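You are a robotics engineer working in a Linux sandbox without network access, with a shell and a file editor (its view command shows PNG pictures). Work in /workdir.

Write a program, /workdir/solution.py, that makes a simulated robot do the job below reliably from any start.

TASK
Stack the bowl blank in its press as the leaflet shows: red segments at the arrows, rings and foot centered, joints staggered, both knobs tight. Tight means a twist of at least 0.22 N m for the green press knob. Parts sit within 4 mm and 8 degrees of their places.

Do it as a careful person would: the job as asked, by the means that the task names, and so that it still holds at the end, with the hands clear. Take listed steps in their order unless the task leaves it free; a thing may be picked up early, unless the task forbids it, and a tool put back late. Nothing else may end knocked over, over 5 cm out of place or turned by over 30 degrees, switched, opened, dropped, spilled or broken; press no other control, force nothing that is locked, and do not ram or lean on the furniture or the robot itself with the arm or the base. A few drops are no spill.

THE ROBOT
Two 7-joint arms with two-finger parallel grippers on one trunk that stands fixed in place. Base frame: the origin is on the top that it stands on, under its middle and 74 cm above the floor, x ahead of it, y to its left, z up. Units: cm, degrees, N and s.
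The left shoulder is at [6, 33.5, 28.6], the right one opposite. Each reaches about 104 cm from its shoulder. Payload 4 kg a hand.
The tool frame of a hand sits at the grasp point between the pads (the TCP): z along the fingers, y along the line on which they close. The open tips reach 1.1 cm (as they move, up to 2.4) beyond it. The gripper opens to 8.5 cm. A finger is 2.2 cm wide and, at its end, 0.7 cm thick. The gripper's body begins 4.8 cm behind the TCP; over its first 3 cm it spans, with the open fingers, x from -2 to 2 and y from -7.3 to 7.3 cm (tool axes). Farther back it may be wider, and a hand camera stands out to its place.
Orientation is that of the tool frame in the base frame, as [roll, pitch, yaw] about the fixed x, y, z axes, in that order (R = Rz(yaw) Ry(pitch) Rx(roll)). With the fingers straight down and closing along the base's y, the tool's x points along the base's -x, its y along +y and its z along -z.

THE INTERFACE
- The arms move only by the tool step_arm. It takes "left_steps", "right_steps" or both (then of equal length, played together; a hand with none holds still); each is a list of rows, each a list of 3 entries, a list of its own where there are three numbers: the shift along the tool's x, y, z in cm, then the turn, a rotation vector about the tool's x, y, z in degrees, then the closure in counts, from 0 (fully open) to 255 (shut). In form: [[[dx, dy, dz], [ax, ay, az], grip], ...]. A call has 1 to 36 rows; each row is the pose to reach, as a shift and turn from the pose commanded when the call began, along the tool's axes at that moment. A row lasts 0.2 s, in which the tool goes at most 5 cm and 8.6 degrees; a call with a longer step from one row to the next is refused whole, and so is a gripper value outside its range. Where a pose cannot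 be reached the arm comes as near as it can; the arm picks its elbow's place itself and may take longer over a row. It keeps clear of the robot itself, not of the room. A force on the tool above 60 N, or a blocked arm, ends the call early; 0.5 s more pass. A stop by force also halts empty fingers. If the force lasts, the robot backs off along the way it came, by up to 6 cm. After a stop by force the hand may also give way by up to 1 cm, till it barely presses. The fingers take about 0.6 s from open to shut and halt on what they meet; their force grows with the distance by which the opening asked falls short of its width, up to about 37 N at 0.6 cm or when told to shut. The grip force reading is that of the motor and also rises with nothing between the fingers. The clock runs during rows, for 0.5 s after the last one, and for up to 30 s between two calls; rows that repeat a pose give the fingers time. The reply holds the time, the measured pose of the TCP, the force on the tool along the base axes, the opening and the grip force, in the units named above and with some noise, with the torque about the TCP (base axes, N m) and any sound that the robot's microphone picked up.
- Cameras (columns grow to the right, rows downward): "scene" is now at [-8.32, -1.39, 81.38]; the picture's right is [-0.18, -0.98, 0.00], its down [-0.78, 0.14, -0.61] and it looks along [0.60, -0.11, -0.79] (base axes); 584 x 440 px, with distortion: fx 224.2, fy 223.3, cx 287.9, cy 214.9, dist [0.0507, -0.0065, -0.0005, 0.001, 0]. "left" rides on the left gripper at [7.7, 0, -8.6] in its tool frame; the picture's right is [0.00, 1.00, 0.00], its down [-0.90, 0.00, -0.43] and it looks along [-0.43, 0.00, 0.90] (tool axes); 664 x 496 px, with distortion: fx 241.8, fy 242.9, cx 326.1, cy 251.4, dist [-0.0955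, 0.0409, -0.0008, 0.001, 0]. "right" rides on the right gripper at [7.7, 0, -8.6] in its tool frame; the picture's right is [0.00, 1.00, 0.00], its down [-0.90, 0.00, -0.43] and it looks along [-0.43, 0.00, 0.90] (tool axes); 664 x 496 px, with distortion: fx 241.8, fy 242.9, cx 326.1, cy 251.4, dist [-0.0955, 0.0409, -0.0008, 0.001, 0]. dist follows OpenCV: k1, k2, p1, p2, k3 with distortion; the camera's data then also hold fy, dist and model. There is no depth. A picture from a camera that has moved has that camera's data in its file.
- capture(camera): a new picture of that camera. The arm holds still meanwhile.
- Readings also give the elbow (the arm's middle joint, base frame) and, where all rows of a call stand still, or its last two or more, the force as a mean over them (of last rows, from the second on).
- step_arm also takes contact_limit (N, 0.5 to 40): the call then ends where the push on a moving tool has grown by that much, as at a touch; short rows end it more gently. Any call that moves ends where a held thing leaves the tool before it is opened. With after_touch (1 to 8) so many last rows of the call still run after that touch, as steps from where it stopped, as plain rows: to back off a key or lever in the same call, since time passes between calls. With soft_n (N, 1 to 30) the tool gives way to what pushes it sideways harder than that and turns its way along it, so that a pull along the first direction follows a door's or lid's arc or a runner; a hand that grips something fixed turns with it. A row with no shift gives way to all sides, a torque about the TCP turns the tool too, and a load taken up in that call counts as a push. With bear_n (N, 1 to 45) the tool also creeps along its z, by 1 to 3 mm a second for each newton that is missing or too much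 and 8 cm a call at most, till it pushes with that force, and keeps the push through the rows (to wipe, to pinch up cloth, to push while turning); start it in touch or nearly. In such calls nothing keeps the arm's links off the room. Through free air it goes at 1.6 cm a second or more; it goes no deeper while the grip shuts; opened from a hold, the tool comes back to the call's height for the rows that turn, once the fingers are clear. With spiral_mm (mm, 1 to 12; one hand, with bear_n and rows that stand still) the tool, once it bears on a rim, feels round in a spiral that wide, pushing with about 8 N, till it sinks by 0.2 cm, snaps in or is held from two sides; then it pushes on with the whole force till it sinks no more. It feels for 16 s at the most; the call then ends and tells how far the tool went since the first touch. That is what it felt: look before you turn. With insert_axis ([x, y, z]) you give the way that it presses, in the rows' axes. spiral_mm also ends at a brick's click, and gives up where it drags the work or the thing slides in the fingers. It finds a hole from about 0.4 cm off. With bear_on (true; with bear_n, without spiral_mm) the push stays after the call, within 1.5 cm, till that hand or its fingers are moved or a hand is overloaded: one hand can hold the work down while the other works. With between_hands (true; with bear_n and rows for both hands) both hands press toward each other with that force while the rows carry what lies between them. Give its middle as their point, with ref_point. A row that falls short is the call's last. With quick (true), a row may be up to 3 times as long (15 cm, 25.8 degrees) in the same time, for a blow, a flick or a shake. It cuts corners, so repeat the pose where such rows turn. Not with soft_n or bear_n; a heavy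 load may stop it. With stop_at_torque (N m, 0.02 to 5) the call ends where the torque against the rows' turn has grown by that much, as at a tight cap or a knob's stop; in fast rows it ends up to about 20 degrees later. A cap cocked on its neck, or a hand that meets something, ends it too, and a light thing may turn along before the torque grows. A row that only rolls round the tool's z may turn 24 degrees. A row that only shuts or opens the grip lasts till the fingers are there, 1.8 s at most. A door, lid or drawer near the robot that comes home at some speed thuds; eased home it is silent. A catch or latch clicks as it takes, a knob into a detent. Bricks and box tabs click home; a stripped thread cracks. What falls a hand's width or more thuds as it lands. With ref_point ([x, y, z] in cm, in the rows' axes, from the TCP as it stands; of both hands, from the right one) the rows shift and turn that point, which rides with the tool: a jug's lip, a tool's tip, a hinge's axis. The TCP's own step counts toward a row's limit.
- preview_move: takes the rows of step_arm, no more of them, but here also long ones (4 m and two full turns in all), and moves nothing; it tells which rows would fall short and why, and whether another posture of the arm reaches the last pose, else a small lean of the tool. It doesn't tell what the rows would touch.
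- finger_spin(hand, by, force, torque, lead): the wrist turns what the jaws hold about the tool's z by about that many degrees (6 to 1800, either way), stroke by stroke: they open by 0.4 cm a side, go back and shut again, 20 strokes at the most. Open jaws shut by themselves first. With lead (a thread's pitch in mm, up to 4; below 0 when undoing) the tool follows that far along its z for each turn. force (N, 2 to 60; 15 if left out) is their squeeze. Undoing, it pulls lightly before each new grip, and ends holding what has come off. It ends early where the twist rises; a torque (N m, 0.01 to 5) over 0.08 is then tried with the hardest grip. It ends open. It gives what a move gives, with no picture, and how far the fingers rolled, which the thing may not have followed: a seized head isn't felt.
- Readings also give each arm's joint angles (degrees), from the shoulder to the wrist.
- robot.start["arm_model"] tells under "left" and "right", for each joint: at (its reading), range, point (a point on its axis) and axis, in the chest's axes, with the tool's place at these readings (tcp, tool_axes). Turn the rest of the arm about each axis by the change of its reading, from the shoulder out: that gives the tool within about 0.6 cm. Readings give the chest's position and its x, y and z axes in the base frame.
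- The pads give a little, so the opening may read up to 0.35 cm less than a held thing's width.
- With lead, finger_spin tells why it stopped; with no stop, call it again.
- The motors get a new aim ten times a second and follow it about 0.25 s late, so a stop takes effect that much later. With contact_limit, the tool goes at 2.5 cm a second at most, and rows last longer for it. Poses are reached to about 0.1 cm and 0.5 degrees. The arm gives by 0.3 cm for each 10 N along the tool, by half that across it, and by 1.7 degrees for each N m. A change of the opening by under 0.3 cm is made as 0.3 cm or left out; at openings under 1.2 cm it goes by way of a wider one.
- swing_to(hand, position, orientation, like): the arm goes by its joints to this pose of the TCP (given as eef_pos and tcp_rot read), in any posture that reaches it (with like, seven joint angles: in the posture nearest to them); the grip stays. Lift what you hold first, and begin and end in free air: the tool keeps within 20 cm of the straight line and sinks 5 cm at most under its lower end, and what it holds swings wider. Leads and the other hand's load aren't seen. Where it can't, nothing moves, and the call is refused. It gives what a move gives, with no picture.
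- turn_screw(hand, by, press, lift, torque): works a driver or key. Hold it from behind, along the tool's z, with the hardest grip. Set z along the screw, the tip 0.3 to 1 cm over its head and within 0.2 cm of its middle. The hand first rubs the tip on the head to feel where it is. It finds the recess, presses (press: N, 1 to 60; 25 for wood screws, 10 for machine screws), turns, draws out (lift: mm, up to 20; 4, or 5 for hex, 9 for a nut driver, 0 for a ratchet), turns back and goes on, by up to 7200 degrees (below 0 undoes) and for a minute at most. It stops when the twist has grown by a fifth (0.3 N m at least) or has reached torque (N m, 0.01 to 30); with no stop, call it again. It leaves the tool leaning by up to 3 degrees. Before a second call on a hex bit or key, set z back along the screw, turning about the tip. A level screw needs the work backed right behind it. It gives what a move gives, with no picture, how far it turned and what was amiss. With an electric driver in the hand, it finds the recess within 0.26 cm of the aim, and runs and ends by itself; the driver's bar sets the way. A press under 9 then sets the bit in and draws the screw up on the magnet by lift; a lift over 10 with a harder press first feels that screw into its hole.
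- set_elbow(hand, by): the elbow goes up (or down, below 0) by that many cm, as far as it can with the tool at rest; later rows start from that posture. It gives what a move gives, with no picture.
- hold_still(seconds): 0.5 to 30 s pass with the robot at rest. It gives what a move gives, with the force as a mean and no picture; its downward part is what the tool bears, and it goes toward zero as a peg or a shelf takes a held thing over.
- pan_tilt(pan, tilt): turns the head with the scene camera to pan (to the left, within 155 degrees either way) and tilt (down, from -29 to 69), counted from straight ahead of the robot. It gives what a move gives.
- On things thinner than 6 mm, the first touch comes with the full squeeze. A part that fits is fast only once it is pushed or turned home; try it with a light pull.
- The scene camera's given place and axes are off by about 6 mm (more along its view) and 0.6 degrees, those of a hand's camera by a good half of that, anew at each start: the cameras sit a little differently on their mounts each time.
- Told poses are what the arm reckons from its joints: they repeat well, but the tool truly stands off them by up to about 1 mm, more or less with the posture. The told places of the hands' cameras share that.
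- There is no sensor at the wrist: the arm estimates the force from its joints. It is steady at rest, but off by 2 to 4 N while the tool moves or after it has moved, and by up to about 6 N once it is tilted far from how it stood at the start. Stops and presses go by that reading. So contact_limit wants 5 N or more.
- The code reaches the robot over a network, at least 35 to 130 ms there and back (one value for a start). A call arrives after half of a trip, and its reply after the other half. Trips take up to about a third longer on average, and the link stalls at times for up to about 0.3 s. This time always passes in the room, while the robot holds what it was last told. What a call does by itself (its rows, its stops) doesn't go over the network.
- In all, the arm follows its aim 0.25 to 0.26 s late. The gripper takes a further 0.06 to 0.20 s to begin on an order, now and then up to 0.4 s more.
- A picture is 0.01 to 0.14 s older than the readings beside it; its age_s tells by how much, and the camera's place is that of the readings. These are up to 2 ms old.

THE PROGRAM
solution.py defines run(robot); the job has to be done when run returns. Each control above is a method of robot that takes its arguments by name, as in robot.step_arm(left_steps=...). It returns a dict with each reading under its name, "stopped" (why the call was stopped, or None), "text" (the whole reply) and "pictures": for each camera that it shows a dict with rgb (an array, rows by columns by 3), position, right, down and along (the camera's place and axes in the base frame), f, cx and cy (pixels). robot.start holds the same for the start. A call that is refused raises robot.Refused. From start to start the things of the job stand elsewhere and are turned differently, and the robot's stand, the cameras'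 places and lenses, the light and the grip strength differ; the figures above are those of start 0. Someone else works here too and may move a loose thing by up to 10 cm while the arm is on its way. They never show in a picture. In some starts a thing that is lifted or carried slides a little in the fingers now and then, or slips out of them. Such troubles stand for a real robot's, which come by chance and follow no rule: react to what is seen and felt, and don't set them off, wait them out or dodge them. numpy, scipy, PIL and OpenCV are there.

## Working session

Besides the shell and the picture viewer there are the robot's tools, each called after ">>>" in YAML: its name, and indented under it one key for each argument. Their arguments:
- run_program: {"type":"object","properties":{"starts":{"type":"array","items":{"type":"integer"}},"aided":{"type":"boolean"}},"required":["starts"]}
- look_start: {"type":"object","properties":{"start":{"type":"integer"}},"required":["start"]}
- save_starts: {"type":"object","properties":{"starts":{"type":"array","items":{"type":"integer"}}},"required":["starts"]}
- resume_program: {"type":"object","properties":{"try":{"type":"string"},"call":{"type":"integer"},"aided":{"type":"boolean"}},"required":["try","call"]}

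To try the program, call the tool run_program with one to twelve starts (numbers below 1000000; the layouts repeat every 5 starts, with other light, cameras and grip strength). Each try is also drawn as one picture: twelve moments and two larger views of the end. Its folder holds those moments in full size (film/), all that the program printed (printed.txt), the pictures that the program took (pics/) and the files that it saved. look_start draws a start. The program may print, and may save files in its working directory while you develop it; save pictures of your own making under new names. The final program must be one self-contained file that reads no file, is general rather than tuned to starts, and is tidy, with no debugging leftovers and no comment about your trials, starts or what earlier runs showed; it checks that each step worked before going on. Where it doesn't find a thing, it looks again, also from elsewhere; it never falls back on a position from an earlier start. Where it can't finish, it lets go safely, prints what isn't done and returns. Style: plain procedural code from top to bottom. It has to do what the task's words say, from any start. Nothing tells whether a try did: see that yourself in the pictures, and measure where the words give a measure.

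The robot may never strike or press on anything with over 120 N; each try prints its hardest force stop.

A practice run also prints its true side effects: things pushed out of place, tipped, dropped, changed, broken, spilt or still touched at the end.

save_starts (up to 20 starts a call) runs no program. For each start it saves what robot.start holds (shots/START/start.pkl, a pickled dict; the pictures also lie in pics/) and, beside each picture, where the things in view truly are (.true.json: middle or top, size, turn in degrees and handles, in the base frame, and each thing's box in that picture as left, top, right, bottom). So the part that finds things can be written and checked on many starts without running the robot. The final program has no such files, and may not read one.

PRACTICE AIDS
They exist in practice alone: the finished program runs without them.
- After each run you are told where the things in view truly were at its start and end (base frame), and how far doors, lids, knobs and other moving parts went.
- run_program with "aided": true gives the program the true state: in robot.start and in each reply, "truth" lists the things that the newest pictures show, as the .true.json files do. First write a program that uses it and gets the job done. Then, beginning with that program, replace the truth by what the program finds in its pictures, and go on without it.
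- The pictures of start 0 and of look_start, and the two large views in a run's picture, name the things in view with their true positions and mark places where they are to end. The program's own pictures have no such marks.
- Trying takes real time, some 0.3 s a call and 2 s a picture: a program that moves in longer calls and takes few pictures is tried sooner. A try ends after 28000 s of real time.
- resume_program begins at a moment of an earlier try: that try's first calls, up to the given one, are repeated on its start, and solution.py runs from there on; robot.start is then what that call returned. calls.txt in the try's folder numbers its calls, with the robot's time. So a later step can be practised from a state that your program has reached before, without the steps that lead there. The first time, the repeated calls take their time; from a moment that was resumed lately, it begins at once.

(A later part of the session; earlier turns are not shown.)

>>> run_program:
  starts: [8,9,10,11,12,13,14,17]

```text
start 8: the program ran to its end; ended at 858 s after 451 calls; force stops 0; side effects: none; picture: runs/017_start8/film.png
truly, at the start (base frame, cm): bowl press middle [42.7, 3.2, 7.1], turned 40.0 degrees; red segment middle [23.1, -25.6, 2.0], turned 135.0 degrees; pale segment middle [23.0, -35.0, 2.0], turned -42.0 degrees; dark segment middle [18.4, -20.9, 2.0], turned 139.0 degrees; pale segment middle [37.2, -20.8, 2.0], turned 138.0 degrees; red segment middle [27.9, -11.5, 2.0], turned 136.0 degrees; pale segment middle [27.8, -20.9, 2.0], turned -47.0 degrees; dark segment middle [27.7, -30.3, 2.0], turned 131.0 degrees; pale segment middle [13.6, -25.7, 2.0], turned -49.0 degrees; red segment middle [32.5, -25.5, 2.0],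 turned -47.0 degrees; pale segment middle [23.1, -16.2, 2.0], turned -44.0 degrees; dark segment middle [32.5, -16.1, 2.0], turned 138.0 degrees; pale segment middle [18.3, -30.3, 2.0], turned -41.0 degrees; large glued ring middle [67.2, 15.2, 1.8], turned 38.0 degrees; small glued ring middle [57.2, 27.8, 1.8], turned 48.0 degrees; bowl foot middle [20.2, -6.7, 2.3], turned 45.0 degrees
truly, at the end (base frame, cm): bowl press middle [42.5, 3.3, 7.1], turned 39.0 degrees; red segment middle [46.7, -1.9, 3.2], turned -51.0 degrees; pale segment middle [43.5, -3.3, 3.2], turned -81.0 degrees; dark segment middle [49.0, 4.3, 3.2], turned 9.0 degrees; red segment middle [36.0, 2.1, 3.2], turned -171.0 degrees; pale segment middle [48.7, 0.9, 3.2], turned -21.0 degrees; dark segment middle [38.3, 8.4, 3.2], turned 130.0 degrees; pale segment middle [36.4, 5.6, 3.2], turned 159.0 degrees; dark segment middle [40.2, -2.9, 3.2], turned -111.0 degrees; pale segment middle [37.4, -1.0, 3.2], turned -141.0 degrees; large glued ring middle [42.5, 3.2, 5.2], turned 55.0 degrees; small glued ring middle [42.6, 3.2, 7.0], turned 40.0 degrees; bowl foot middle [42.5, 3.2, 9.3], turned 67.0 degrees; press bar middle [42.5, 3.4, 11.8], turned 40.0 degrees; green press knob middle [51.3, 10.6, 14.4], turned -163.0 degrees; green press knob middle [8.2, -21.6, 2.5], turned 38.0 degrees
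PLACED red segment 0.91 error [ 0.04 -0.06 -0.01  0.24 -0.02 -0.55]
PLACED red segment 0.91 error [ 0.05 -0.04  0.01 -0.19 -0.1   0.62]
PLACED red segment 0.84 error [-0.02 -0.07 -0.02 -0.21 -0.    0.81]
PLACED dark segment 0.98 error [0.08 0.04 0.   0.51 0.2  0.04]
PLACED dark segment 0.94 error [ 0.03  0.02 -0.09 -0.39 -0.11 -0.08]
PLACED dark segment 0.98 error [-0.01  0.01  0.01  0.32 -0.11 -0.01]
PLACED pale segment 1.00 error [-0.04 -0.05  0.   -0.01  0.   -0.48]
PLACED pale segment 1.00 error [ 0.04  0.01  0.02  0.07  0.09 -0.23]
NOTE put failed pale segment (0, 0)
PLACED pale segment 1.00 error [ 0.01 -0.03  0.04  0.03  0.05 -0.16]
PLACED pale segment 1.00 error [-0.01 -0.02 -0.03  0.11 -0.25 -0.33]
PLACED pale segment 1.00 error [ 0.06 -0.02 -0.05  0.04 -0.04  0.19]
PLACED pale segment 1.00 error [ 0.03  0.   -0.01  0.42 -0.03  0.08]
PLACED large ring 0.98 error [-0.01 -0.06  0.05  0.45 -0.23 -0.26]
PLACED small ring 1.00 error [ 0.06 -0.06  0.1   0.26  0.12  0.7 ]
PLACED foot 0.95 error [-0.02 -0.02  0.    0.09  0.   -0.  ]
PLACED bar 0.96 error [ 0.03  0.04  0.04 -0.19 -0.35 -0.24]
NOTE put failed knob (0, 0)
NOTE not there knob (13.29 -13.47 0.90 | yaw -15.1 lean 0.0)
NOTE no plan knob
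NOTE no plan knob
NOTE no plan knob
Not finished: a knob could not be brought to its place.

start 9: the program ran to its end; ended at 986 s after 483 calls; force stops 0; side effects: none; picture: runs/017_start9/film.png
truly, at the start (base frame, cm): bowl press middle [42.7, 3.6, 7.1], turned 43.0 degrees; red segment middle [23.1, -25.6, 2.0], turned 135.0 degrees; pale segment middle [23.0, -35.0, 2.0], turned -42.0 degrees; dark segment middle [18.4, -20.9, 2.0], turned 139.0 degrees; pale segment middle [37.2, -20.8, 2.0], turned 138.0 degrees; red segment middle [27.9, -11.4, 2.0], turned 136.0 degrees; pale segment middle [27.8, -20.9, 2.0], turned -47.0 degrees; dark segment middle [27.7, -30.3, 2.0], turned 131.0 degrees; pale segment middle [13.7, -25.7, 2.0], turned -49.0 degrees; red segment middle [32.5, -25.5, 2.0], turned -47.0 degrees; pale segment middle [23.1, -16.2, 2.0], turned -44.0 degrees; dark segment middle [32.5, -16.1, 2.0], turned 138.0 degrees; pale segment middle [18.3, -30.3, 2.0], turned -41.0 degrees; large glued ring middle [66.8, 14.3, 1.8], turned 45.0 degrees; small glued ring middle [55.4, 25.7, 1.8], turned 55.0 degrees; bowl foot middle [20.2, -6.7, 2.3], turned 45.0 degrees
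truly, at the end (base frame, cm): bowl press middle [42.7, 3.6, 7.1], turned 43.0 degrees; red segment middle [36.3, 2.1, 3.2], turned -167.0 degrees; pale segment middle [37.9, -0.9, 3.2], turned -137.0 degrees; dark segment middle [49.2, 4.9, 3.2], turned 14.0 degrees; pale segment middle [47.6, 8.1, 3.2], turned 43.0 degrees; red segment middle [44.7, 9.8, 3.2], turned 73.0 degrees; pale segment middle [27.8, -20.9, 2.0], turned -47.0 degrees; dark segment middle [38.3, 8.4, 3.2], turned 133.0 degrees; pale segment middle [13.7, -25.7, 2.0], turned -49.0 degrees; red segment middle [47.2, -1.3, 3.2], turned -47.0 degrees; pale segment middle [23.1, -16.2, 2.0], turned -44.0 degrees; dark segment middle [40.8, -2.8, 3.2], turned -107.0 degrees; pale segment middle [18.3, -30.3, 2.0], turned -41.0 degrees; large glued ring middle [66.8, 14.3, 1.8], turned 45.0 degrees; small glued ring middle [55.4, 25.7, 1.8], turned 55.0 degrees; bowl foot middle [20.2, -6.7, 2.3], turned 45.0 degrees
NOTE not there red segment (27.78 -11.51 0.90 | yaw 136.0 lean 0.0)
PLACED red segment 1.00 error [ 0.05 -0.09 -0.03 -0.02  0.51 -0.87]
PLACED red segment 0.89 error [ 0.05 -0.04 -0.02  0.06  0.04  0.57]
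NOTE grasp failed red segment
NOTE grasp failed red segment
NOTE grasp failed red segment
NOTE grasp failed red segment
NOTE grasp failed red segment
NOTE grasp failed red segment
PLACED red segment 0.89 error [-0.06 -0.06 -0.02 -0.1  -0.21  0.29]
PLACED dark segment 0.91 error [-0.04  0.11 -0.    0.75  0.51  0.65]
NOTE not there dark segment (32.49 -16.20 0.90 | yaw 138.8 lean 0.0)
PLACED dark segment 0.92 error [ 0.05 -0.03  0.05  0.01 -0.07  0.44]
NOTE slid dark segment 0.98 [ 0.35  0.06 -0.05] [ 0.03 -9.66  0.05]
NOTE put failed dark segment (0, 0)
NOTE put failed dark segment (-0.1, 0)
NOTE put failed dark segment (0.1, 0)
NOTE put failed dark segment (0, 0.1)
PLACED dark segment 1.00 error [ 0.06 -0.05 -0.01  0.04  0.19  0.39]
NOTE not there pale segment (23.09 -35.08 0.90 | yaw -42.2 lean 0.0)
PLACED pale segment 1.00 error [-0.03 -0.02  0.05  0.06  0.01  0.24]
PLACED pale segment 1.00 error [0.03 0.04 0.09 0.16 0.11 0.09]
NOTE not there pale segment (13.72 -25.71 0.90 | yaw -49.1 lean 0.0)
NOTE not there pale segment (13.71 -25.64 0.90 | yaw -48.6 lean 0.0)
NOTE not there pale segment (13.64 -25.64 0.90 | yaw -48.5 lean 0.0)
NOTE not there pale segment (13.64 -25.64 0.90 | yaw -48.3 lean 0.0)
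NOTE not there pale segment (13.66 -25.67 0.90 | yaw -49.0 lean 0.0)
NOTE not there pale segment (14.09 -25.67 2.10 | yaw -48.6 lean 0.0)
NOTE not there pale segment (13.34 -25.73 0.00 | yaw -48.3 lean 0.0)
NOTE not there pale segment (13.62 -25.75 0.90 | yaw -48.6 lean 0.0)
Not finished: a pale segment could not be brought to its place.

start 10: the program ran to its end; ended at 1116 s after 586 calls; force stops 0; side effects: none; picture: runs/017_start10/film.png
truly, at the start (base frame, cm): bowl press middle [41.1, 3.7, 7.1], turned 48.0 degrees; red segment middle [23.1, -25.6, 2.0], turned 135.0 degrees; pale segment middle [23.0, -35.0, 2.0], turned -42.0 degrees; dark segment middle [18.4, -20.9, 2.0], turned 139.0 degrees; pale segment middle [37.2, -20.8, 2.0], turned 138.0 degrees; red segment middle [27.9, -11.5, 2.0], turned 136.0 degrees; pale segment middle [27.8, -20.9, 2.0], turned -47.0 degrees; dark segment middle [27.7, -30.3, 2.0], turned 131.0 degrees; pale segment middle [13.6, -25.7, 2.0], turned -49.0 degrees; red segment middle [32.5, -25.5, 2.0], turned -47.0 degrees; pale segment middle [23.1, -16.2, 2.0], turned -44.0 degrees; dark segment middle [32.5, -16.1, 2.0], turned 138.0 degrees; pale segment middle [18.3, -30.3, 2.0], turned -41.0 degrees; large glued ring middle [67.0, 13.2, 1.8], turned 42.0 degrees; small glued ring middle [56.3, 25.3, 1.8], turned 52.0 degrees; bowl foot middle [20.2, -6.7, 2.3], turned 45.0 degrees
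truly, at the end (base frame, cm): bowl press middle [40.9, 3.8, 7.1], turned 47.0 degrees; red segment middle [45.8, -0.7, 3.2], turned -44.0 degrees; pale segment middle [36.5, -1.1, 3.2], turned -133.0 degrees; dark segment middle [47.3, 5.8, 3.2], turned 17.0 degrees; red segment middle [34.7, 1.8, 3.2], turned -163.0 degrees; pale segment middle [42.8, -2.5, 3.2], turned -73.0 degrees; dark segment middle [36.1, 8.3, 3.2], turned 137.0 degrees; pale segment middle [47.4, 2.4, 3.2], turned -13.0 degrees; dark segment middle [39.4, -2.6, 3.2], turned -103.0 degrees; pale segment middle [34.6, 5.3, 3.2], turned 167.0 degrees; large glued ring middle [41.0, 3.8, 5.2], turned 2.0 degrees; small glued ring middle [41.0, 3.7, 7.0], turned 48.0 degrees; bowl foot middle [41.0, 3.7, 9.3], turned 29.0 degrees; press bar middle [41.0, 3.8, 11.8], turned 47.0 degrees; green press knob middle [33.1, -4.6, 14.4], turned 46.0 degrees; green press knob middle [48.8, 12.3, 14.5], turned -4.0 degrees
PLACED red segment 0.87 error [ 0.02 -0.06 -0.03  0.29  0.19  0.09]
PLACED red segment 0.82 error [-0.03 -0.07 -0.02 -0.04  0.2  -0.19]
NOTE put failed red segment (0, 0)
PLACED red segment 0.71 error [ 0.04  0.   -0.02 -0.24  0.09  0.16]
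PLACED dark segment 0.96 error [0.06 0.05 0.04 0.74 0.18 0.07]
PLACED dark segment 0.83 error [ 0.07  0.   -0.02 -0.24  0.18  0.87]
NOTE slid dark segment 1.00 [-0.7  -0.07  0.01] [-0.03  2.83 -0.06]
PLACED dark segment 0.94 error [-0.04 -0.04 -0.06  0.07  0.11  0.02]
PLACED pale segment 1.00 error [ 0.03 -0.09  0.08  0.07  0.15  0.01]
NOTE put failed pale segment (0, 0)
PLACED pale segment 1.00 error [-0.01 -0.03  0.12  0.06  0.02 -0.08]
PLACED pale segment 1.00 error [-0.05  0.03  0.05  0.1   0.01  0.03]
PLACED pale segment 1.00 error [ 0.04 -0.01  0.03 -0.02  0.04  0.09]
PLACED pale segment 1.00 error [ 0.03 -0.03 -0.01 -0.31  0.21 -0.24]
NOTE put failed pale segment (0, 0)
PLACED pale segment 1.00 error [-0.01 -0.02  0.09  0.23 -0.78  0.03]
NOTE slid large ring 0.98 [ 0.05  0.01 -0.25] [-0.14 -0.23  0.31]
PLACED large ring 0.90 error [ 0.06 -0.06  0.15 -0.4  -0.33 -0.19]
NOTE slid small ring 0.97 [ 0.11 -0.03 -0.19] [ 0.07 -1.05 -0.18]
PLACED small ring 0.95 error [ 0.03 -0.09  0.17 -0.03 -0.17  0.55]
PLACED foot 0.91 error [ 0.03 -0.06  0.09 -0.26 -0.01 -0.  ]
PLACED bar 0.94 error [ 0.03  0.01  0.08 -0.07  0.29 -0.07]
NOTE slid knob 0.95 [ 0.11  0.04 -0.28] [ 0.2   1.94 -0.24]
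NOTE slid knob 0.89 [ 0.09  0.02 -0.29] [-0.15  1.43  0.03]
The blank is stacked and both knobs are tight.

start 11: the program ran to its end; ended at 1596 s after 839 calls; force stops 0; side effects: none; picture: runs/017_start11/film.png
truly, at the start (base frame, cm): bowl press middle [40.8, 3.5, 7.1], turned 42.0 degrees; red segment middle [23.0, -25.6, 2.0], turned 135.0 degrees; pale segment middle [22.9, -35.0, 2.0], turned -42.0 degrees; dark segment middle [18.3, -20.9, 2.0], turned 139.0 degrees; pale segment middle [37.1, -20.8, 2.0], turned 138.0 degrees; red segment middle [27.8, -11.4, 2.0], turned 136.0 degrees; pale segment middle [27.7, -20.8, 2.0], turned -47.0 degrees; dark segment middle [27.6, -30.2, 2.0], turned 131.0 degrees; pale segment middle [13.6, -25.6, 2.0], turned -49.0 degrees; red segment middle [32.4, -25.5, 2.0], turned -47.0 degrees; pale segment middle [23.0, -16.2, 2.0], turned -44.0 degrees; dark segment middle [32.5, -16.1, 2.0], turned 138.0 degrees; pale segment middle [18.2, -30.3, 2.0], turned -41.0 degrees; large glued ring middle [67.8, 14.5, 1.8], turned 47.0 degrees; small glued ring middle [56.2, 25.6, 1.8], turned 57.0 degrees; bowl foot middle [20.1, -6.7, 2.3], turned 45.0 degrees
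truly, at the end (base frame, cm): bowl press middle [40.6, 3.4, 7.1], turned 42.0 degrees; red segment middle [45.1, -1.5, 3.2], turned -48.0 degrees; pale segment middle [35.8, -1.1, 3.2], turned -138.0 degrees; dark segment middle [47.1, 4.7, 3.2], turned 13.0 degrees; red segment middle [34.3, 2.0, 3.2], turned -168.0 degrees; pale segment middle [34.4, 5.4, 3.2], turned 162.0 degrees; dark segment middle [36.2, 8.3, 3.2], turned 132.0 degrees; pale segment middle [42.1, -3.1, 3.2], turned -78.0 degrees; red segment middle [42.7, 9.6, 3.2], turned 72.0 degrees; pale segment middle [47.0, 1.4, 3.2], turned -18.0 degrees; dark segment middle [38.7, -2.9, 3.2], turned -108.0 degrees; pale segment middle [39.4, 9.8, 3.2], turned 102.0 degrees; large glued ring middle [40.7, 3.3, 5.2], turned 58.0 degrees; small glued ring middle [40.8, 3.4, 7.0], turned 43.0 degrees; bowl foot middle [40.7, 3.3, 9.3], turned 67.0 degrees; press bar middle [40.7, 3.3, 11.8], turned -138.0 degrees
01 -0.09 -0.01 -0.13 -0.19  0.48]
PLACED red segment 0.96 error [ 0.05 -0.01 -0.02 -0.13  0.12  0.18]
NOTE put failed dark segment (0, 0)
PLACED dark segment 1.00 error [-0.02 -0.02  0.05  0.36  0.11  0.14]
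PLACED dark segment 0.93 error [ 0.12  0.02  0.01  0.03 -0.19  0.1 ]
PLACED dark segment 0.98 error [-0.03 -0.01  0.06  0.04 -0.04 -0.13]
NOTE slid pale segment 0.98 [-0.15  0.02 -0.17] [-0.05  9.13  0.1 ]
NOTE put failed pale segment (0, 0)
NOTE put failed pale segment (-0.1, 0)
NOTE put failed pale segment (0.1, 0)
NOTE put failed pale segment (0, 0.1)
NOTE put failed pale segment (0, -0.1)
NOTE set down pale segment
NOTE slid pale segment 0.98 [-0.17  0.02 -0.16] [-0.04  9.29  0.07]
NOTE put failed pale segment (0, 0)
NOTE put failed pale segment (-0.1, 0)
NOTE put failed pale segment (0.1, 0)
NOTE put failed pale segment (0, 0.1)
NOTE put failed pale segment (0, -0.1)
NOTE set down pale segment
NOTE slid pale segment 0.98 [-0.23  0.04 -0.07] [0.01 9.26 0.04]
NOTE put failed pale segment (0, 0)
NOTE put failed pale segment (-0.1, 0)
NOTE put failed pale segment (0.1, 0)
NOTE put failed pale segment (0, 0.1)
NOTE put failed pale segment (0, -0.1)
NOTE set down pale segment
NOTE slid pale segment 0.98 [-0.17 -0.04 -0.12] [-0.03  9.13 -0.03]
NOTE put failed pale segment (0, 0)
NOTE put failed pale segment (-0.1, 0)
NOTE put failed pale segment (0.1, 0)
NOTE put failed pale segment (0, 0.1)
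NOTE put failed pale segment (0, -0.1)
NOTE set down pale segment
PLACED pale segment 1.00 error [ 0.02 -0.05  0.09  0.17  0.19 -0.12]
PLACED pale segment 1.00 error [0.05 0.02 0.07 0.17 0.06 0.04]
PLACED pale segment 1.00 error [ 0.08  0.03  0.11  0.13 -0.08 -0.4 ]
PLACED pale segment 1.00 error [ 0.05 -0.   -0.01  0.28 -0.19  0.83]
PLACED pale segment 1.00 error [ 0.05 -0.05  0.03  0.03  0.02 -0.01]
PLACED pale segment 1.00 error [ 0.06 -0.04  0.06  0.09  0.    0.58]
NOTE slid large ring 1.00 [ 0.09  0.03 -0.19] [-0.02 -0.27 -0.19]
PLACED large ring 0.96 error [-0.01 -0.03  0.07 -0.28 -0.15  0.44]
NOTE slid small ring 1.00 [ 0.01 -0.07 -0.09] [-0.04  0.21 -0.02]
PLACED small ring 1.00 error [ 0.06  0.03  0.06 -0.2  -0.17  0.28]
PLACED foot 0.96 error [ 0.    0.01  0.03  0.09 -0.09 -0.  ]
NOTE slid bar 1.00 [-0.2   0.02 -0.07] [-0.01  4.62 -0.03]
PLACED bar 0.95 error [-0.02  0.05  0.    0.03 -0.2  -0.19]
NOTE put failed knob (0, 0)
NOTE put failed knob (0, 0)
NOTE press again (40.62 3.40 -0.06 | yaw 42.1 lean 0.0) 0.59
The blank is stacked and both knobs are tight.

start 12: the program ran to its end; ended at 679 s after 372 calls; force stops 0; side effects: none; picture: runs/017_start12/film.png
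truly, at the start (base frame, cm): bowl press middle [43.6, 1.6, 7.1], turned 43.0 degrees; red segment middle [23.7, -26.7, 2.0], turned 134.0 degrees; pale segment middle [23.4, -36.1, 2.0], turned -44.0 degrees; dark segment middle [19.1, -22.0, 2.0], turned 138.0 degrees; pale segment middle [37.9, -22.3, 2.0], turned 137.0 degrees; red segment middle [28.8, -12.7, 2.0], turned 135.0 degrees; pale segment middle [28.5, -22.1, 2.0], turned -48.0 degrees; dark segment middle [28.2, -31.5, 2.0], turned 130.0 degrees; pale segment middle [14.3, -26.6, 2.0], turned -50.0 degrees; red segment middle [33.1, -26.9, 2.0], turned -48.0 degrees; pale segment middle [23.9, -17.3, 2.0], turned -46.0 degrees; dark segment middle [33.4, -17.5, 2.0], turned 137.0 degrees; pale segment middle [18.8, -31.4, 2.0], turned -42.0 degrees; large glued ring middle [66.5, 18.0, 1.8], turned 38.0 degrees; small glued ring middle [56.5, 30.6, 1.8], turned 48.0 degrees; bowl foot middle [21.2, -7.8, 2.3], turned 44.0 degrees
truly, at the end (base frame, cm): bowl press middle [43.6, 1.6, 7.1], turned 43.0 degrees; red segment middle [37.1, 0.1, 3.2], turned -167.0 degrees; pale segment middle [48.4, 6.2, 3.2], turned 43.0 degrees; dark segment middle [50.0, 3.1, 3.2], turned 13.0 degrees; pale segment middle [38.8, -2.9, 3.2], turned -137.0 degrees; red segment middle [45.5, 7.9, 3.2], turned 73.0 degrees; pale segment middle [37.2, 3.5, 3.2], turned 163.0 degrees; dark segment middle [39.0, 6.4, 3.2], turned 133.0 degrees; pale segment middle [14.2, -26.5, 2.0], turned -50.0 degrees; red segment middle [48.1, -3.2, 3.2], turned -47.0 degrees; pale segment middle [42.0, 8.1, 3.2], turned 103.0 degrees; dark segment middle [41.6, -4.7, 3.2], turned -107.0 degrees; pale segment middle [45.0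, -4.8, 3.2], turned -77.0 degrees; large glued ring middle [66.5, 18.0, 1.8], turned 38.0 degrees; small glued ring middle [56.5, 30.6, 1.8], turned 48.0 degrees; bowl foot middle [21.2, -7.8, 2.3], turned 44.0 degrees
error [ 0.05  0.02  0.03 -0.08 -0.08 -0.08]
PLACED pale segment 1.00 error [-0.05 -0.01  0.03  0.05  0.15  0.04]
NOTE travel short left cost 1.8 left hand out of reach, approached as far as the arm can: row 6 (row 6: the arm would meet the other arm; short by 0.0 cm and 8.0 degrees)
NOTE travel short left cost 1.7 left hand out of reach, approached as far as the arm can: row 2 (row 2: the arm would meet the other arm; short by 0.0 cm and 8.0 degrees)
NOTE travel short left cost 1.7 left hand out of reach, approached as far as the arm can: row 2 (row 2: the arm would meet the other arm; short by 0.0 cm and 8.0 degrees)
NOTE set down pale segment
NOTE travel short left cost 1.7 left hand out of reach, approached as far as the arm can: row 6 (row 6: the arm would meet the other arm; short by 0.0 cm and 7.0 degrees)
NOTE travel short left cost 1.7 left hand out of reach, approached as far as the arm can: row 1 (row 1: the arm would meet the other arm; short by 0.0 cm and 8.0 degrees)
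NOTE travel short left cost 1.7 left hand out of reach, approached as far as the arm can: row 1 (row 1: the arm would meet the other arm; short by 0.0 cm and 8.0 degrees)
NOTE set down pale segment
NOTE travel short left cost 1.8 left hand out of reach, approached as far as the arm can: row 6 (row 6: the arm would meet the other arm; short by 0.0 cm and 8.0 degrees)
NOTE travel short left cost 1.7 left hand out of reach, approached as far as the arm can: row 1 (row 1: the arm would meet the other arm; short by 0.0 cm and 8.0 degrees)
NOTE travel short left cost 1.8 left hand out of reach, approached as far as the arm can: row 1 (row 1: the arm would meet the other arm; short by 0.0 cm and 8.0 degrees)
NOTE set down pale segment
PLACED pale segment 1.00 error [-0.04  0.02 -0.    0.01 -0.08 -0.22]
PLACED pale segment 1.00 error [-0.   -0.02  0.01 -0.16  0.07 -0.37]
NOTE travel short left cost 1.2 left hand out of reach, approached as far as the arm can: row 5 (row 5: the arm would meet the other arm; short by 1.6 cm and 0.0 degrees)
NOTE travel short left cost 1.0 left hand out of reach, approached as far as the arm can: row 2 (row 2: the arm would meet the other arm; short by 2.6 cm and 0.0 degrees)
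NOTE travel short left cost 1.0 left hand out of reach, approached as far as the arm can: row 2 (row 2: the arm would meet the other arm; short by 2.7 cm and 0.0 degrees)
NOTE no plan pale segment
NOTE no plan pale segment
Not finished: a pale segment could not be brought to its place.

start 13: the program ran to its end; ended at 1098 s after 601 calls; force stops 0; side effects: none; picture: runs/017_start13/film.png
truly, at the start (base frame, cm): bowl press middle [42.7, 3.2, 7.1], turned 40.0 degrees; red segment middle [23.1, -25.6, 2.0], turned 135.0 degrees; pale segment middle [23.0, -35.0, 2.0], turned -42.0 degrees; dark segment middle [18.4, -20.9, 2.0], turned 139.0 degrees; pale segment middle [37.2, -20.8, 2.0], turned 138.0 degrees; red segment middle [27.9, -11.5, 2.0], turned 136.0 degrees; pale segment middle [27.8, -20.9, 2.0], turned -47.0 degrees; dark segment middle [27.7, -30.3, 2.0], turned 131.0 degrees; pale segment middle [13.6, -25.7, 2.0], turned -49.0 degrees; red segment middle [32.5, -25.5, 2.0], turned -47.0 degrees; pale segment middle [23.1, -16.2, 2.0], turned -44.0 degrees; dark segment middle [32.5, -16.1, 2.0], turned 138.0 degrees; pale segment middle [18.3, -30.3, 2.0], turned -41.0 degrees; large glued ring middle [67.2, 15.2, 1.8], turned 38.0 degrees; small glued ring middle [57.2, 27.8, 1.8], turned 48.0 degrees; bowl foot middle [20.2, -6.7, 2.3], turned 45.0 degrees
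truly, at the end (base frame, cm): bowl press middle [42.6, 3.3, 7.1], turned 39.0 degrees; red segment middle [36.2, 2.4, 3.2], turned -171.0 degrees; dark segment middle [49.2, 4.4, 3.2], turned 9.0 degrees; pale segment middle [37.5, -0.8, 3.2], turned -141.0 degrees; red segment middle [45.0, 9.5, 3.2], turned 69.0 degrees; pale segment middle [43.6, -3.2, 3.2], turned -81.0 degrees; dark segment middle [38.5, 8.5, 3.2], turned 129.0 degrees; pale segment middle [41.6, 9.9, 3.2], turned 99.0 degrees; red segment middle [46.8, -1.7, 3.2], turned -51.0 degrees; pale segment middle [48.8, 1.0, 3.2], turned -21.0 degrees; dark segment middle [40.3, -2.8, 3.2], turned -111.0 degrees; pale segment middle [36.5, 5.8, 3.2], turned 159.0 degrees; large glued ring middle [42.7, 3.4, 5.2], turned 54.0 degrees; small glued ring middle [42.6, 3.4, 7.0], turned 39.0 degrees; bowl foot middle [42.6, 3.4, 9.3], turned 52.0 degrees; press bar middle [42.6, 3.4, 11.8], turned 39.0 degrees
NOTE slid red segment 0.97 [-0.13  0.03 -0.03] [-0.01 -0.49 -0.02]
PLACED red segment 0.92 error [ 0.02  0.09 -0.03  0.35  0.5  -0.87]
PLACED red segment 0.82 error [ 0.07 -0.03 -0.04  0.01  0.23 -0.05]
NOTE put failed red segment (0, 0)
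PLACED red segment 0.92 error [-0.    0.01  0.02  0.09  0.1  -0.24]
PLACED dark segment 0.83 error [ 0.07 -0.04  0.06  0.67  0.33  0.57]
PLACED dark segment 0.88 error [ 0.1  -0.03  0.02 -0.27 -0.03  0.19]
PLACED dark segment 0.96 error [ 0.01  0.    0.07 -0.05  0.04 -0.08]
PLACED pale segment 1.00 error [ 0.03  0.01  0.11 -0.14  0.01  0.27]
NOTE slid pale segment 0.98 [-0.27  0.01 -0.03] [ 0.03 10.56 -0.02]
NOTE put failed pale segment (0, 0)
PLACED pale segment 1.00 error [-0.1  -0.08  0.04  0.12 -0.    0.18]
PLACED pale segment 1.00 error [0.   0.07 0.05 0.05 0.13 0.17]
NOTE travel short left cost 0.8 left hand out of reach, approached as far as the arm can: row 2 (row 2: the arm would meet the other arm; short by 3.1 cm and 0.0 degrees)
NOTE travel short left cost 0.6 left hand out of reach, approached as far as the arm can: row 2 (row 2: the arm would meet the other arm; short by 3.2 cm and 0.0 degrees)
NOTE travel short left cost 0.6 left hand out of reach, approached as far as the arm can: row 2 (row 2: the arm would meet the other arm; short by 3.2 cm and 0.0 degrees)
PLACED pale segment 1.00 error [-0.05  0.03  0.05 -0.06  0.31  0.09]
PLACED pale segment 1.00 error [-0.02 -0.05  0.04 -0.05 -0.   -0.78]
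PLACED pale segment 1.00 error [ 0.04  0.02  0.01 -0.    0.08  0.24]
PLACED large ring 0.96 error [ 0.08 -0.    0.06  0.3   0.06  0.08]
PLACED small ring 0.96 error [-0.    0.    0.07  0.12  0.02 -0.33]
PLACED foot 0.92 error [ 0.05 -0.02 -0.01 -0.1   0.08  0.  ]
PLACED bar 0.94 error [ 0.03  0.02 -0.   -0.11  0.34 -0.27]
NOTE put failed knob (0, 0)
The blank is stacked and both knobs are tight.

start 14: the program ran to its end; ended at 853 s after 441 calls; force stops 0; side effects: none; picture: runs/017_start14/film.png
truly, at the start (base frame, cm): bowl press middle [42.7, 3.6, 7.1], turned 43.0 degrees; red segment middle [23.1, -25.6, 2.0], turned 135.0 degrees; pale segment middle [23.0, -35.0, 2.0], turned -42.0 degrees; dark segment middle [18.4, -20.9, 2.0], turned 139.0 degrees; pale segment middle [37.2, -20.8, 2.0], turned 138.0 degrees; red segment middle [27.9, -11.4, 2.0], turned 136.0 degrees; pale segment middle [27.8, -20.9, 2.0], turned -47.0 degrees; dark segment middle [27.7, -30.3, 2.0], turned 131.0 degrees; pale segment middle [13.7, -25.7, 2.0], turned -49.0 degrees; red segment middle [32.5, -25.5, 2.0], turned -47.0 degrees; pale segment middle [23.1, -16.2, 2.0], turned -44.0 degrees; dark segment middle [32.5, -16.1, 2.0], turned 138.0 degrees; pale segment middle [18.3, -30.3, 2.0], turned -41.0 degrees; large glued ring middle [66.8, 14.3, 1.8], turned 45.0 degrees; small glued ring middle [55.4, 25.7, 1.8], turned 55.0 degrees; bowl foot middle [20.2, -6.7, 2.3], turned 45.0 degrees
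truly, at the end (base frame, cm): bowl press middle [42.7, 3.6, 7.1], turned 43.0 degrees; red segment middle [47.2, -1.4, 3.2], turned -47.0 degrees; pale segment middle [23.0, -35.0, 2.0], turned -42.0 degrees; dark segment middle [46.9, -13.9, 1.2], turned -107.0 degrees; pale segment middle [37.2, -20.8, 2.0], turned 138.0 degrees; red segment middle [36.3, 2.0, 3.2], turned -167.0 degrees; pale segment middle [27.8, -20.9, 2.0], turned -47.0 degrees; dark segment middle [38.3, 8.5, 3.2], turned 132.0 degrees; pale segment middle [13.7, -25.7, 2.0], turned -49.0 degrees; red segment middle [44.7, 9.8, 3.2], turned 73.0 degrees; pale segment middle [23.1, -16.2, 2.0], turned -44.0 degrees; dark segment middle [40.8, -2.7, 3.2], turned -107.0 degrees; pale segment middle [18.3, -30.3, 2.0], turned -41.0 degrees; large glued ring middle [66.8, 14.3, 1.8], turned 45.0 degrees; small glued ring middle [55.4, 25.7, 1.8], turned 55.0 degrees; bowl foot middle [20.2, -6.7, 2.3], turned 45.0 degrees
PLACED red segment 0.98 error [-0.02 -0.03 -0.02  0.85  0.18  0.  ]
NOTE slid red segment 1.00 [ 0.11 -0.05 -0.15] [-0.01 -0.16 -0.07]
NOTE put failed red segment (0, 0)
PLACED red segment 1.00 error [-0.02 -0.08 -0.   -0.1   0.18  0.36]
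PLACED red segment 1.00 error [ 0.01 -0.07 -0.07 -0.02  0.05  0.7 ]
NOTE travel short left cost 0.4 heard: thud | stopped in row 11 (left hand): the held thing left the tool; the commanded pose is now the measured one
NOTE LOST dark segment (36.15 -5.94 20.58 | yaw 49.7 lean 179.8) heard: thud | stopped in row 11 (left hand): the held thing left the tool; the commanded pose is now the measured one
NOTE swing right [-10.8  20.6   7.4  75.   -2.6  84.5   2.7] 
PLACED dark segment 1.00 error [ 0.04  0.    0.08 -0.01 -0.07  0.02]
NOTE swing right [-11.3  20.8   6.4  74.7  -2.   84.7   2.5] 
PLACED dark segment 1.00 error [ 0.06  0.04 -0.01 -0.06 -0.02 -0.61]
Not finished: a dark segment was not found.

start 17: the program ran to its end; ended at 320 s after 157 calls; force stops 0; side effects: none; picture: runs/017_start17/film.png
truly, at the start (base frame, cm): bowl press middle [43.6, 1.6, 7.1], turned 43.0 degrees; red segment middle [23.7, -26.7, 2.0], turned 134.0 degrees; pale segment middle [23.4, -36.1, 2.0], turned -44.0 degrees; dark segment middle [19.1, -22.0, 2.0], turned 138.0 degrees; pale segment middle [37.9, -22.3, 2.0], turned 137.0 degrees; red segment middle [28.8, -12.7, 2.0], turned 135.0 degrees; pale segment middle [28.5, -22.1, 2.0], turned -48.0 degrees; dark segment middle [28.2, -31.5, 2.0], turned 130.0 degrees; pale segment middle [14.3, -26.6, 2.0], turned -50.0 degrees; red segment middle [33.1, -26.9, 2.0], turned -48.0 degrees; pale segment middle [23.9, -17.3, 2.0], turned -46.0 degrees; dark segment middle [33.4, -17.5, 2.0], turned 137.0 degrees; pale segment middle [18.8, -31.4, 2.0], turned -42.0 degrees; large glued ring middle [66.5, 18.0, 1.8], turned 38.0 degrees; small glued ring middle [56.5, 30.6, 1.8], turned 48.0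 degrees; bowl foot middle [21.2, -7.8, 2.3], turned 44.0 degrees
truly, at the end (base frame, cm): bowl press middle [43.6, 1.6, 7.1], turned 43.0 degrees; red segment middle [37.1, 0.0, 3.2], turned -166.0 degrees; pale segment middle [23.4, -36.2, 2.0], turned -44.0 degrees; dark segment middle [19.1, -22.0, 2.0], turned 138.0 degrees; pale segment middle [37.9, -22.3, 2.0], turned 137.0 degrees; red segment middle [30.9, -15.0, 2.0], turned 131.0 degrees; pale segment middle [28.5, -22.1, 2.0], turned -48.0 degrees; dark segment middle [28.2, -31.5, 2.0], turned 130.0 degrees; pale segment middle [14.3, -26.6, 2.0], turned -50.0 degrees; red segment middle [48.1, -3.2, 3.2], turned -47.0 degrees; pale segment middle [23.9, -17.4, 2.0], turned -46.0 degrees; dark segment middle [33.8, -17.9, 2.0], turned 139.0 degrees; pale segment middle [18.8, -31.4, 2.0], turned -42.0 degrees; large glued ring middle [66.5, 18.0, 1.8], turned 38.0 degrees; small glued ring middle [56.5, 30.6, 1.8], turned 48.0 degrees; bowl foot middle [21.2, -7.8, 2.3], turned 44.0 degrees
PLACED red segment 1.00 error [ 0.01 -0.03 -0.03  0.24 -0.14 -0.05]
NOTE grasp failed red segment
PLACED red segment 0.98 error [ 0.05 -0.06  0.02  0.21 -0.16 -0.27]
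NOTE no plan red segment
NOTE grasp failed red segment
NOTE grasp failed red segment
NOTE grasp failed red segment
NOTE grasp failed red segment
NOTE grasp failed red segment
Not finished: a red segment could not be brought to its place.
```

```bash
cd /workdir; for n in 10 11 13; do echo == $n; grep -h "tighten\|twist \|knob seen\|knob touch\|knob pull" runs/017_start$n/log.txt | cut -c1-130; done; ls runs/017_start10
```

```text
== 10
[357 691s] knob touch -0.28
[359 698s] knob pull 0.00
[362 699s] knob seen (-11.50 0.02 13.69 | yaw 20.5 lean 0.1) 0.92
[403 780s] knob seen (-11.54 0.02 13.32 | yaw -0.0 lean 0.1) 0.90
[434 840s] knob seen (-11.52 0.03 12.94 | yaw 59.5 lean 0.2) 0.89
[450 870s] knob touch -0.29
[452 876s] knob pull 0.00
[455 878s] knob seen (11.53 0.00 13.76 | yaw 19.5 lean 0.4) 0.98
[496 956s] knob seen (11.54 0.02 13.30 | yaw -0.7 lean 0.1) 0.89
[517 995s] knob seen (11.51 -0.01 13.08 | yaw 46.6 lean 0.2) 0.93
[523 1003s] knob seen (11.53 -0.03 13.06 | yaw 46.6 lean 0.3) 0.96
[529 1015s]    twist 0.08
[531 1017s]    twist 0.22
[533 1020s]    twist 0.14
[535 1022s]    twist 0.10
[537 1024s]    twist 0.08
[539 1027s]    twist 0.20
[541 1029s]    twist 0.16
[543 1032s]    twist 0.13
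[543 1032s] tighten 21.422382039074307 False 0.13
[546 1037s]    twist 0.37
[548 1040s]    twist 0.40
[550 1042s]    twist 0.30
[552 1045s]    twist 0.21
[554 1047s]    twist 0.24
[556 1050s]    twist 0.21
[558 1052s]    twist 0.38
[560 1054s]    twist 0.38
[560 1054s] tighten 37.222418119879336 False 0.38
[561 1068s] tighten 91.22239397320322 False 0.67
[562 1076s] tighten 145.2224645303142 False 0.27999999999999997
[565 1082s]    twist 0.26
[567 1084s]    twist 0.50
[567 1084s] tighten 159.92173286371886 True 0.5
[571 1092s] knob seen (-11.53 -0.01 12.96 | yaw -0.1 lean 0.5) 0.95
[577 1101s]    twist 0.34
[579 1104s]    twist 0.40
[581 1106s]    twist 0.16
[583 1109s]    twist 0.52
[583 1109s] tighten 4.933786005844269 True 0.52
== 11
[591 1096s] knob touch 0.00
[595 1101s] knob touch -0.48
[597 1108s] knob pull 0.00
[600 1110s] knob seen (11.51 0.01 13.72 | yaw 20.2 lean 0.1) 0.94
[604 1115s] knob seen (11.52 -0.01 13.71 | yaw 20.2 lean 0.2) 0.97
[645 1190s] knob seen (11.51 0.00 13.29 | yaw -0.4 lean 0.2) 0.90
[651 1198s] knob seen (11.49 -0.03 13.23 | yaw 36.3 lean 0.0) 0.86
[665 1217s] knob touch 0.03
[669 1223s] knob touch -0.46
[671 1229s] knob pull 0.00
[674 1231s] knob seen (-11.53 0.01 13.71 | yaw 19.9 lean 0.1) 0.95
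[715 1311s] knob seen (-11.57 -0.05 13.24 | yaw 0.0 lean 0.3) 0.92
[736 1350s] knob seen (-11.54 0.00 13.04 | yaw 19.6 lean 0.1) 0.94
[742 1359s] knob seen (-11.52 0.01 12.98 | yaw 39.1 lean 0.1) 0.93
[746 1366s] knob seen (-11.53 -0.04 12.98 | yaw 39.0 lean 0.4) 0.99
[750 1379s] tighten 54.00000064525659 False -0.049999999999999996
[751 1387s] tighten 107.9999995949268 False -0.03
[752 1395s] tighten 159.99999996628102 False 0.060000000000000005
[757 1405s] knob seen (11.53 -0.02 13.28 | yaw 36.6 lean 0.1) 0.98
[761 1420s] tighten 53.99997396416296 False 0.13
[762 1428s] tighten 107.99990181464108 False 0.17
[763 1436s] tighten 160.0000669523775 False 0.11000000000000001
[767 1443s] knob seen (-11.53 -0.03 12.94 | yaw -1.1 lean 0.4) 0.93
[771 1456s] tighten 54.000023342992876 False -0.11
[772 1465s] tighten 107.99998557434111 False -0.05
[773 1473s] tighten 159.99999864937553 False 0.06
[777 1482s] knob seen (11.53 -0.02 13.23 | yaw 55.8 lean 0.3) 0.90
[781 1498s] tighten 54.0000979628054 False 0.12
[782 1509s] tighten 108.00001090424232 False 0.3
[783 1518s] tighten 159.99995341564977 False 0.48000000000000004
[787 1526s] knob seen (-11.56 -0.03 12.90 | yaw 23.6 lean 0.5) 0.93
[793 1535s]    twist 0.38
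[795 1538s]    twist 0.34
[797 1540s]    twist 0.37
[799 1542s]    twist 0.28
[801 1545s]    twist 0.28
[803 1547s]    twist 0.30
[805 1550s]    twist 0.25
[807 1552s]    twist 0.16
[807 1552s] tighten 8.751990802118598 False 0.16
[810 1555s]    twist 0.33
[812 1558s]    twist 0.46
[812 1558s] tighten 11.252648020899215 True 0.45999999999999996
[816 1564s] knob seen (11.52 -0.02 13.17 | yaw 19.4 lean 0.6) 0.92
[822 1572s]    twist 0.35
[824 1575s]    twist 0.33
[826 1577s]    twist 0.37
[828 1580s]    twist 0.33
[830 1582s]    twist 0.31
[832 1584s]    twist 0.42
[834 1586s]    twist 0.41
[836 1589s]    twist 0.50
[836 1589s] tighten 9.23123717261835 True 0.5
== 13
[336 636s] knob touch -0.45
[338 642s] knob pull 0.00
[341 645s] knob seen (-11.52 -0.05 13.66 | yaw 20.4 lean 0.3) 0.96
[382 724s] knob seen (-11.53 -0.03 13.22 | yaw 0.6 lean 0.3) 0.97
[403 763s] knob seen (-11.54 -0.07 13.01 | yaw 19.7 lean 0.2) 0.94
[419 794s] knob touch -0.01
[423 799s] knob touch -0.50
[425 805s] knob pull 0.00
[428 808s] knob seen (11.53 -0.05 13.67 | yaw 19.6 lean 0.2) 0.99
[469 890s] knob seen (11.52 -0.06 13.24 | yaw -0.8 lean 0.1) 0.98
[490 930s] knob seen (11.48 -0.06 13.06 | yaw 18.2 lean 0.1) 0.98
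[496 941s] knob seen (11.53 -0.06 12.98 | yaw 38.2 lean 0.1) 0.97
[501 950s] knob seen (11.52 -0.08 12.88 | yaw 38.1 lean 0.5) 0.94
[507 969s]    twist 0.26
[509 971s]    twist 0.21
[511 974s]    twist 0.04
[513 976s]    twist 0.06
[515 978s]    twist 0.27
[517 981s]    twist 0.12
[519 983s]    twist 0.18
[521 986s]    twist 0.20
[521 986s] tighten 51.19414137828119 False 0.19999999999999998
[524 994s]    twist 0.50
[524 994s] tighten 71.3934804914897 True 0.5
[528 999s] knob seen (-11.54 -0.08 13.01 | yaw 19.7 lean 0.4) 0.92
[534 1009s]    twist 0.03
[536 1011s]    twist 0.27
[538 1014s]    twist 0.32
[540 1016s]    twist 0.09
[542 1019s]    twist -0.10
[544 1021s]    twist 0.08
[546 1024s]    twist 0.28
[548 1026s]    twist 0.40
[548 1026s] tighten 10.229154185061958 False 0.39999999999999997
[551 1030s]    twist -0.12
[553 1032s]    twist 0.08
[555 1035s]    twist 0.26
[557 1037s]    twist -0.20
[559 1040s]    twist 0.31
[561 1042s]    twist 0.02
[563 1045s]    twist 0.08
[565 1047s]    twist -0.09
[565 1047s] tighten 19.928544515207477 False -0.09
[568 1051s]    twist 0.30
[570 1053s]    twist 0.19
[572 1056s]    twist -0.21
[574 1058s]    twist 0.02
[576 1061s]    twist 0.42
[578 1063s]    twist 0.21
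[580 1066s]    twist 0.44
[582 1068s]    twist 0.51
[582 1068s] tighten 29.126298271068507 True 0.51
[586 1074s] knob seen (11.54 -0.05 12.91 | yaw 28.2 lean 0.6) 0.96
[592 1084s]    twist 0.38
[594 1086s]    twist 0.19
[596 1088s]    twist 0.08
[598 1091s]    twist 0.65
[598 1091s] tighten 4.730355996903683 True 0.6499999999999999
calls.txt
film
film.png
log.txt
pics
printed.txt
solution.py
state_054.pkl
state_071.pkl
state_091.pkl
state_106.pkl
state_121.pkl
state_137.pkl
state_159.pkl
state_185.pkl
state_215.pkl
state_239.pkl
state_256.pkl
state_282.pkl
state_297.pkl
state_312.pkl
state_327.pkl
state_342.pkl
state_436.pkl
state_519.pkl
views.pkl
```

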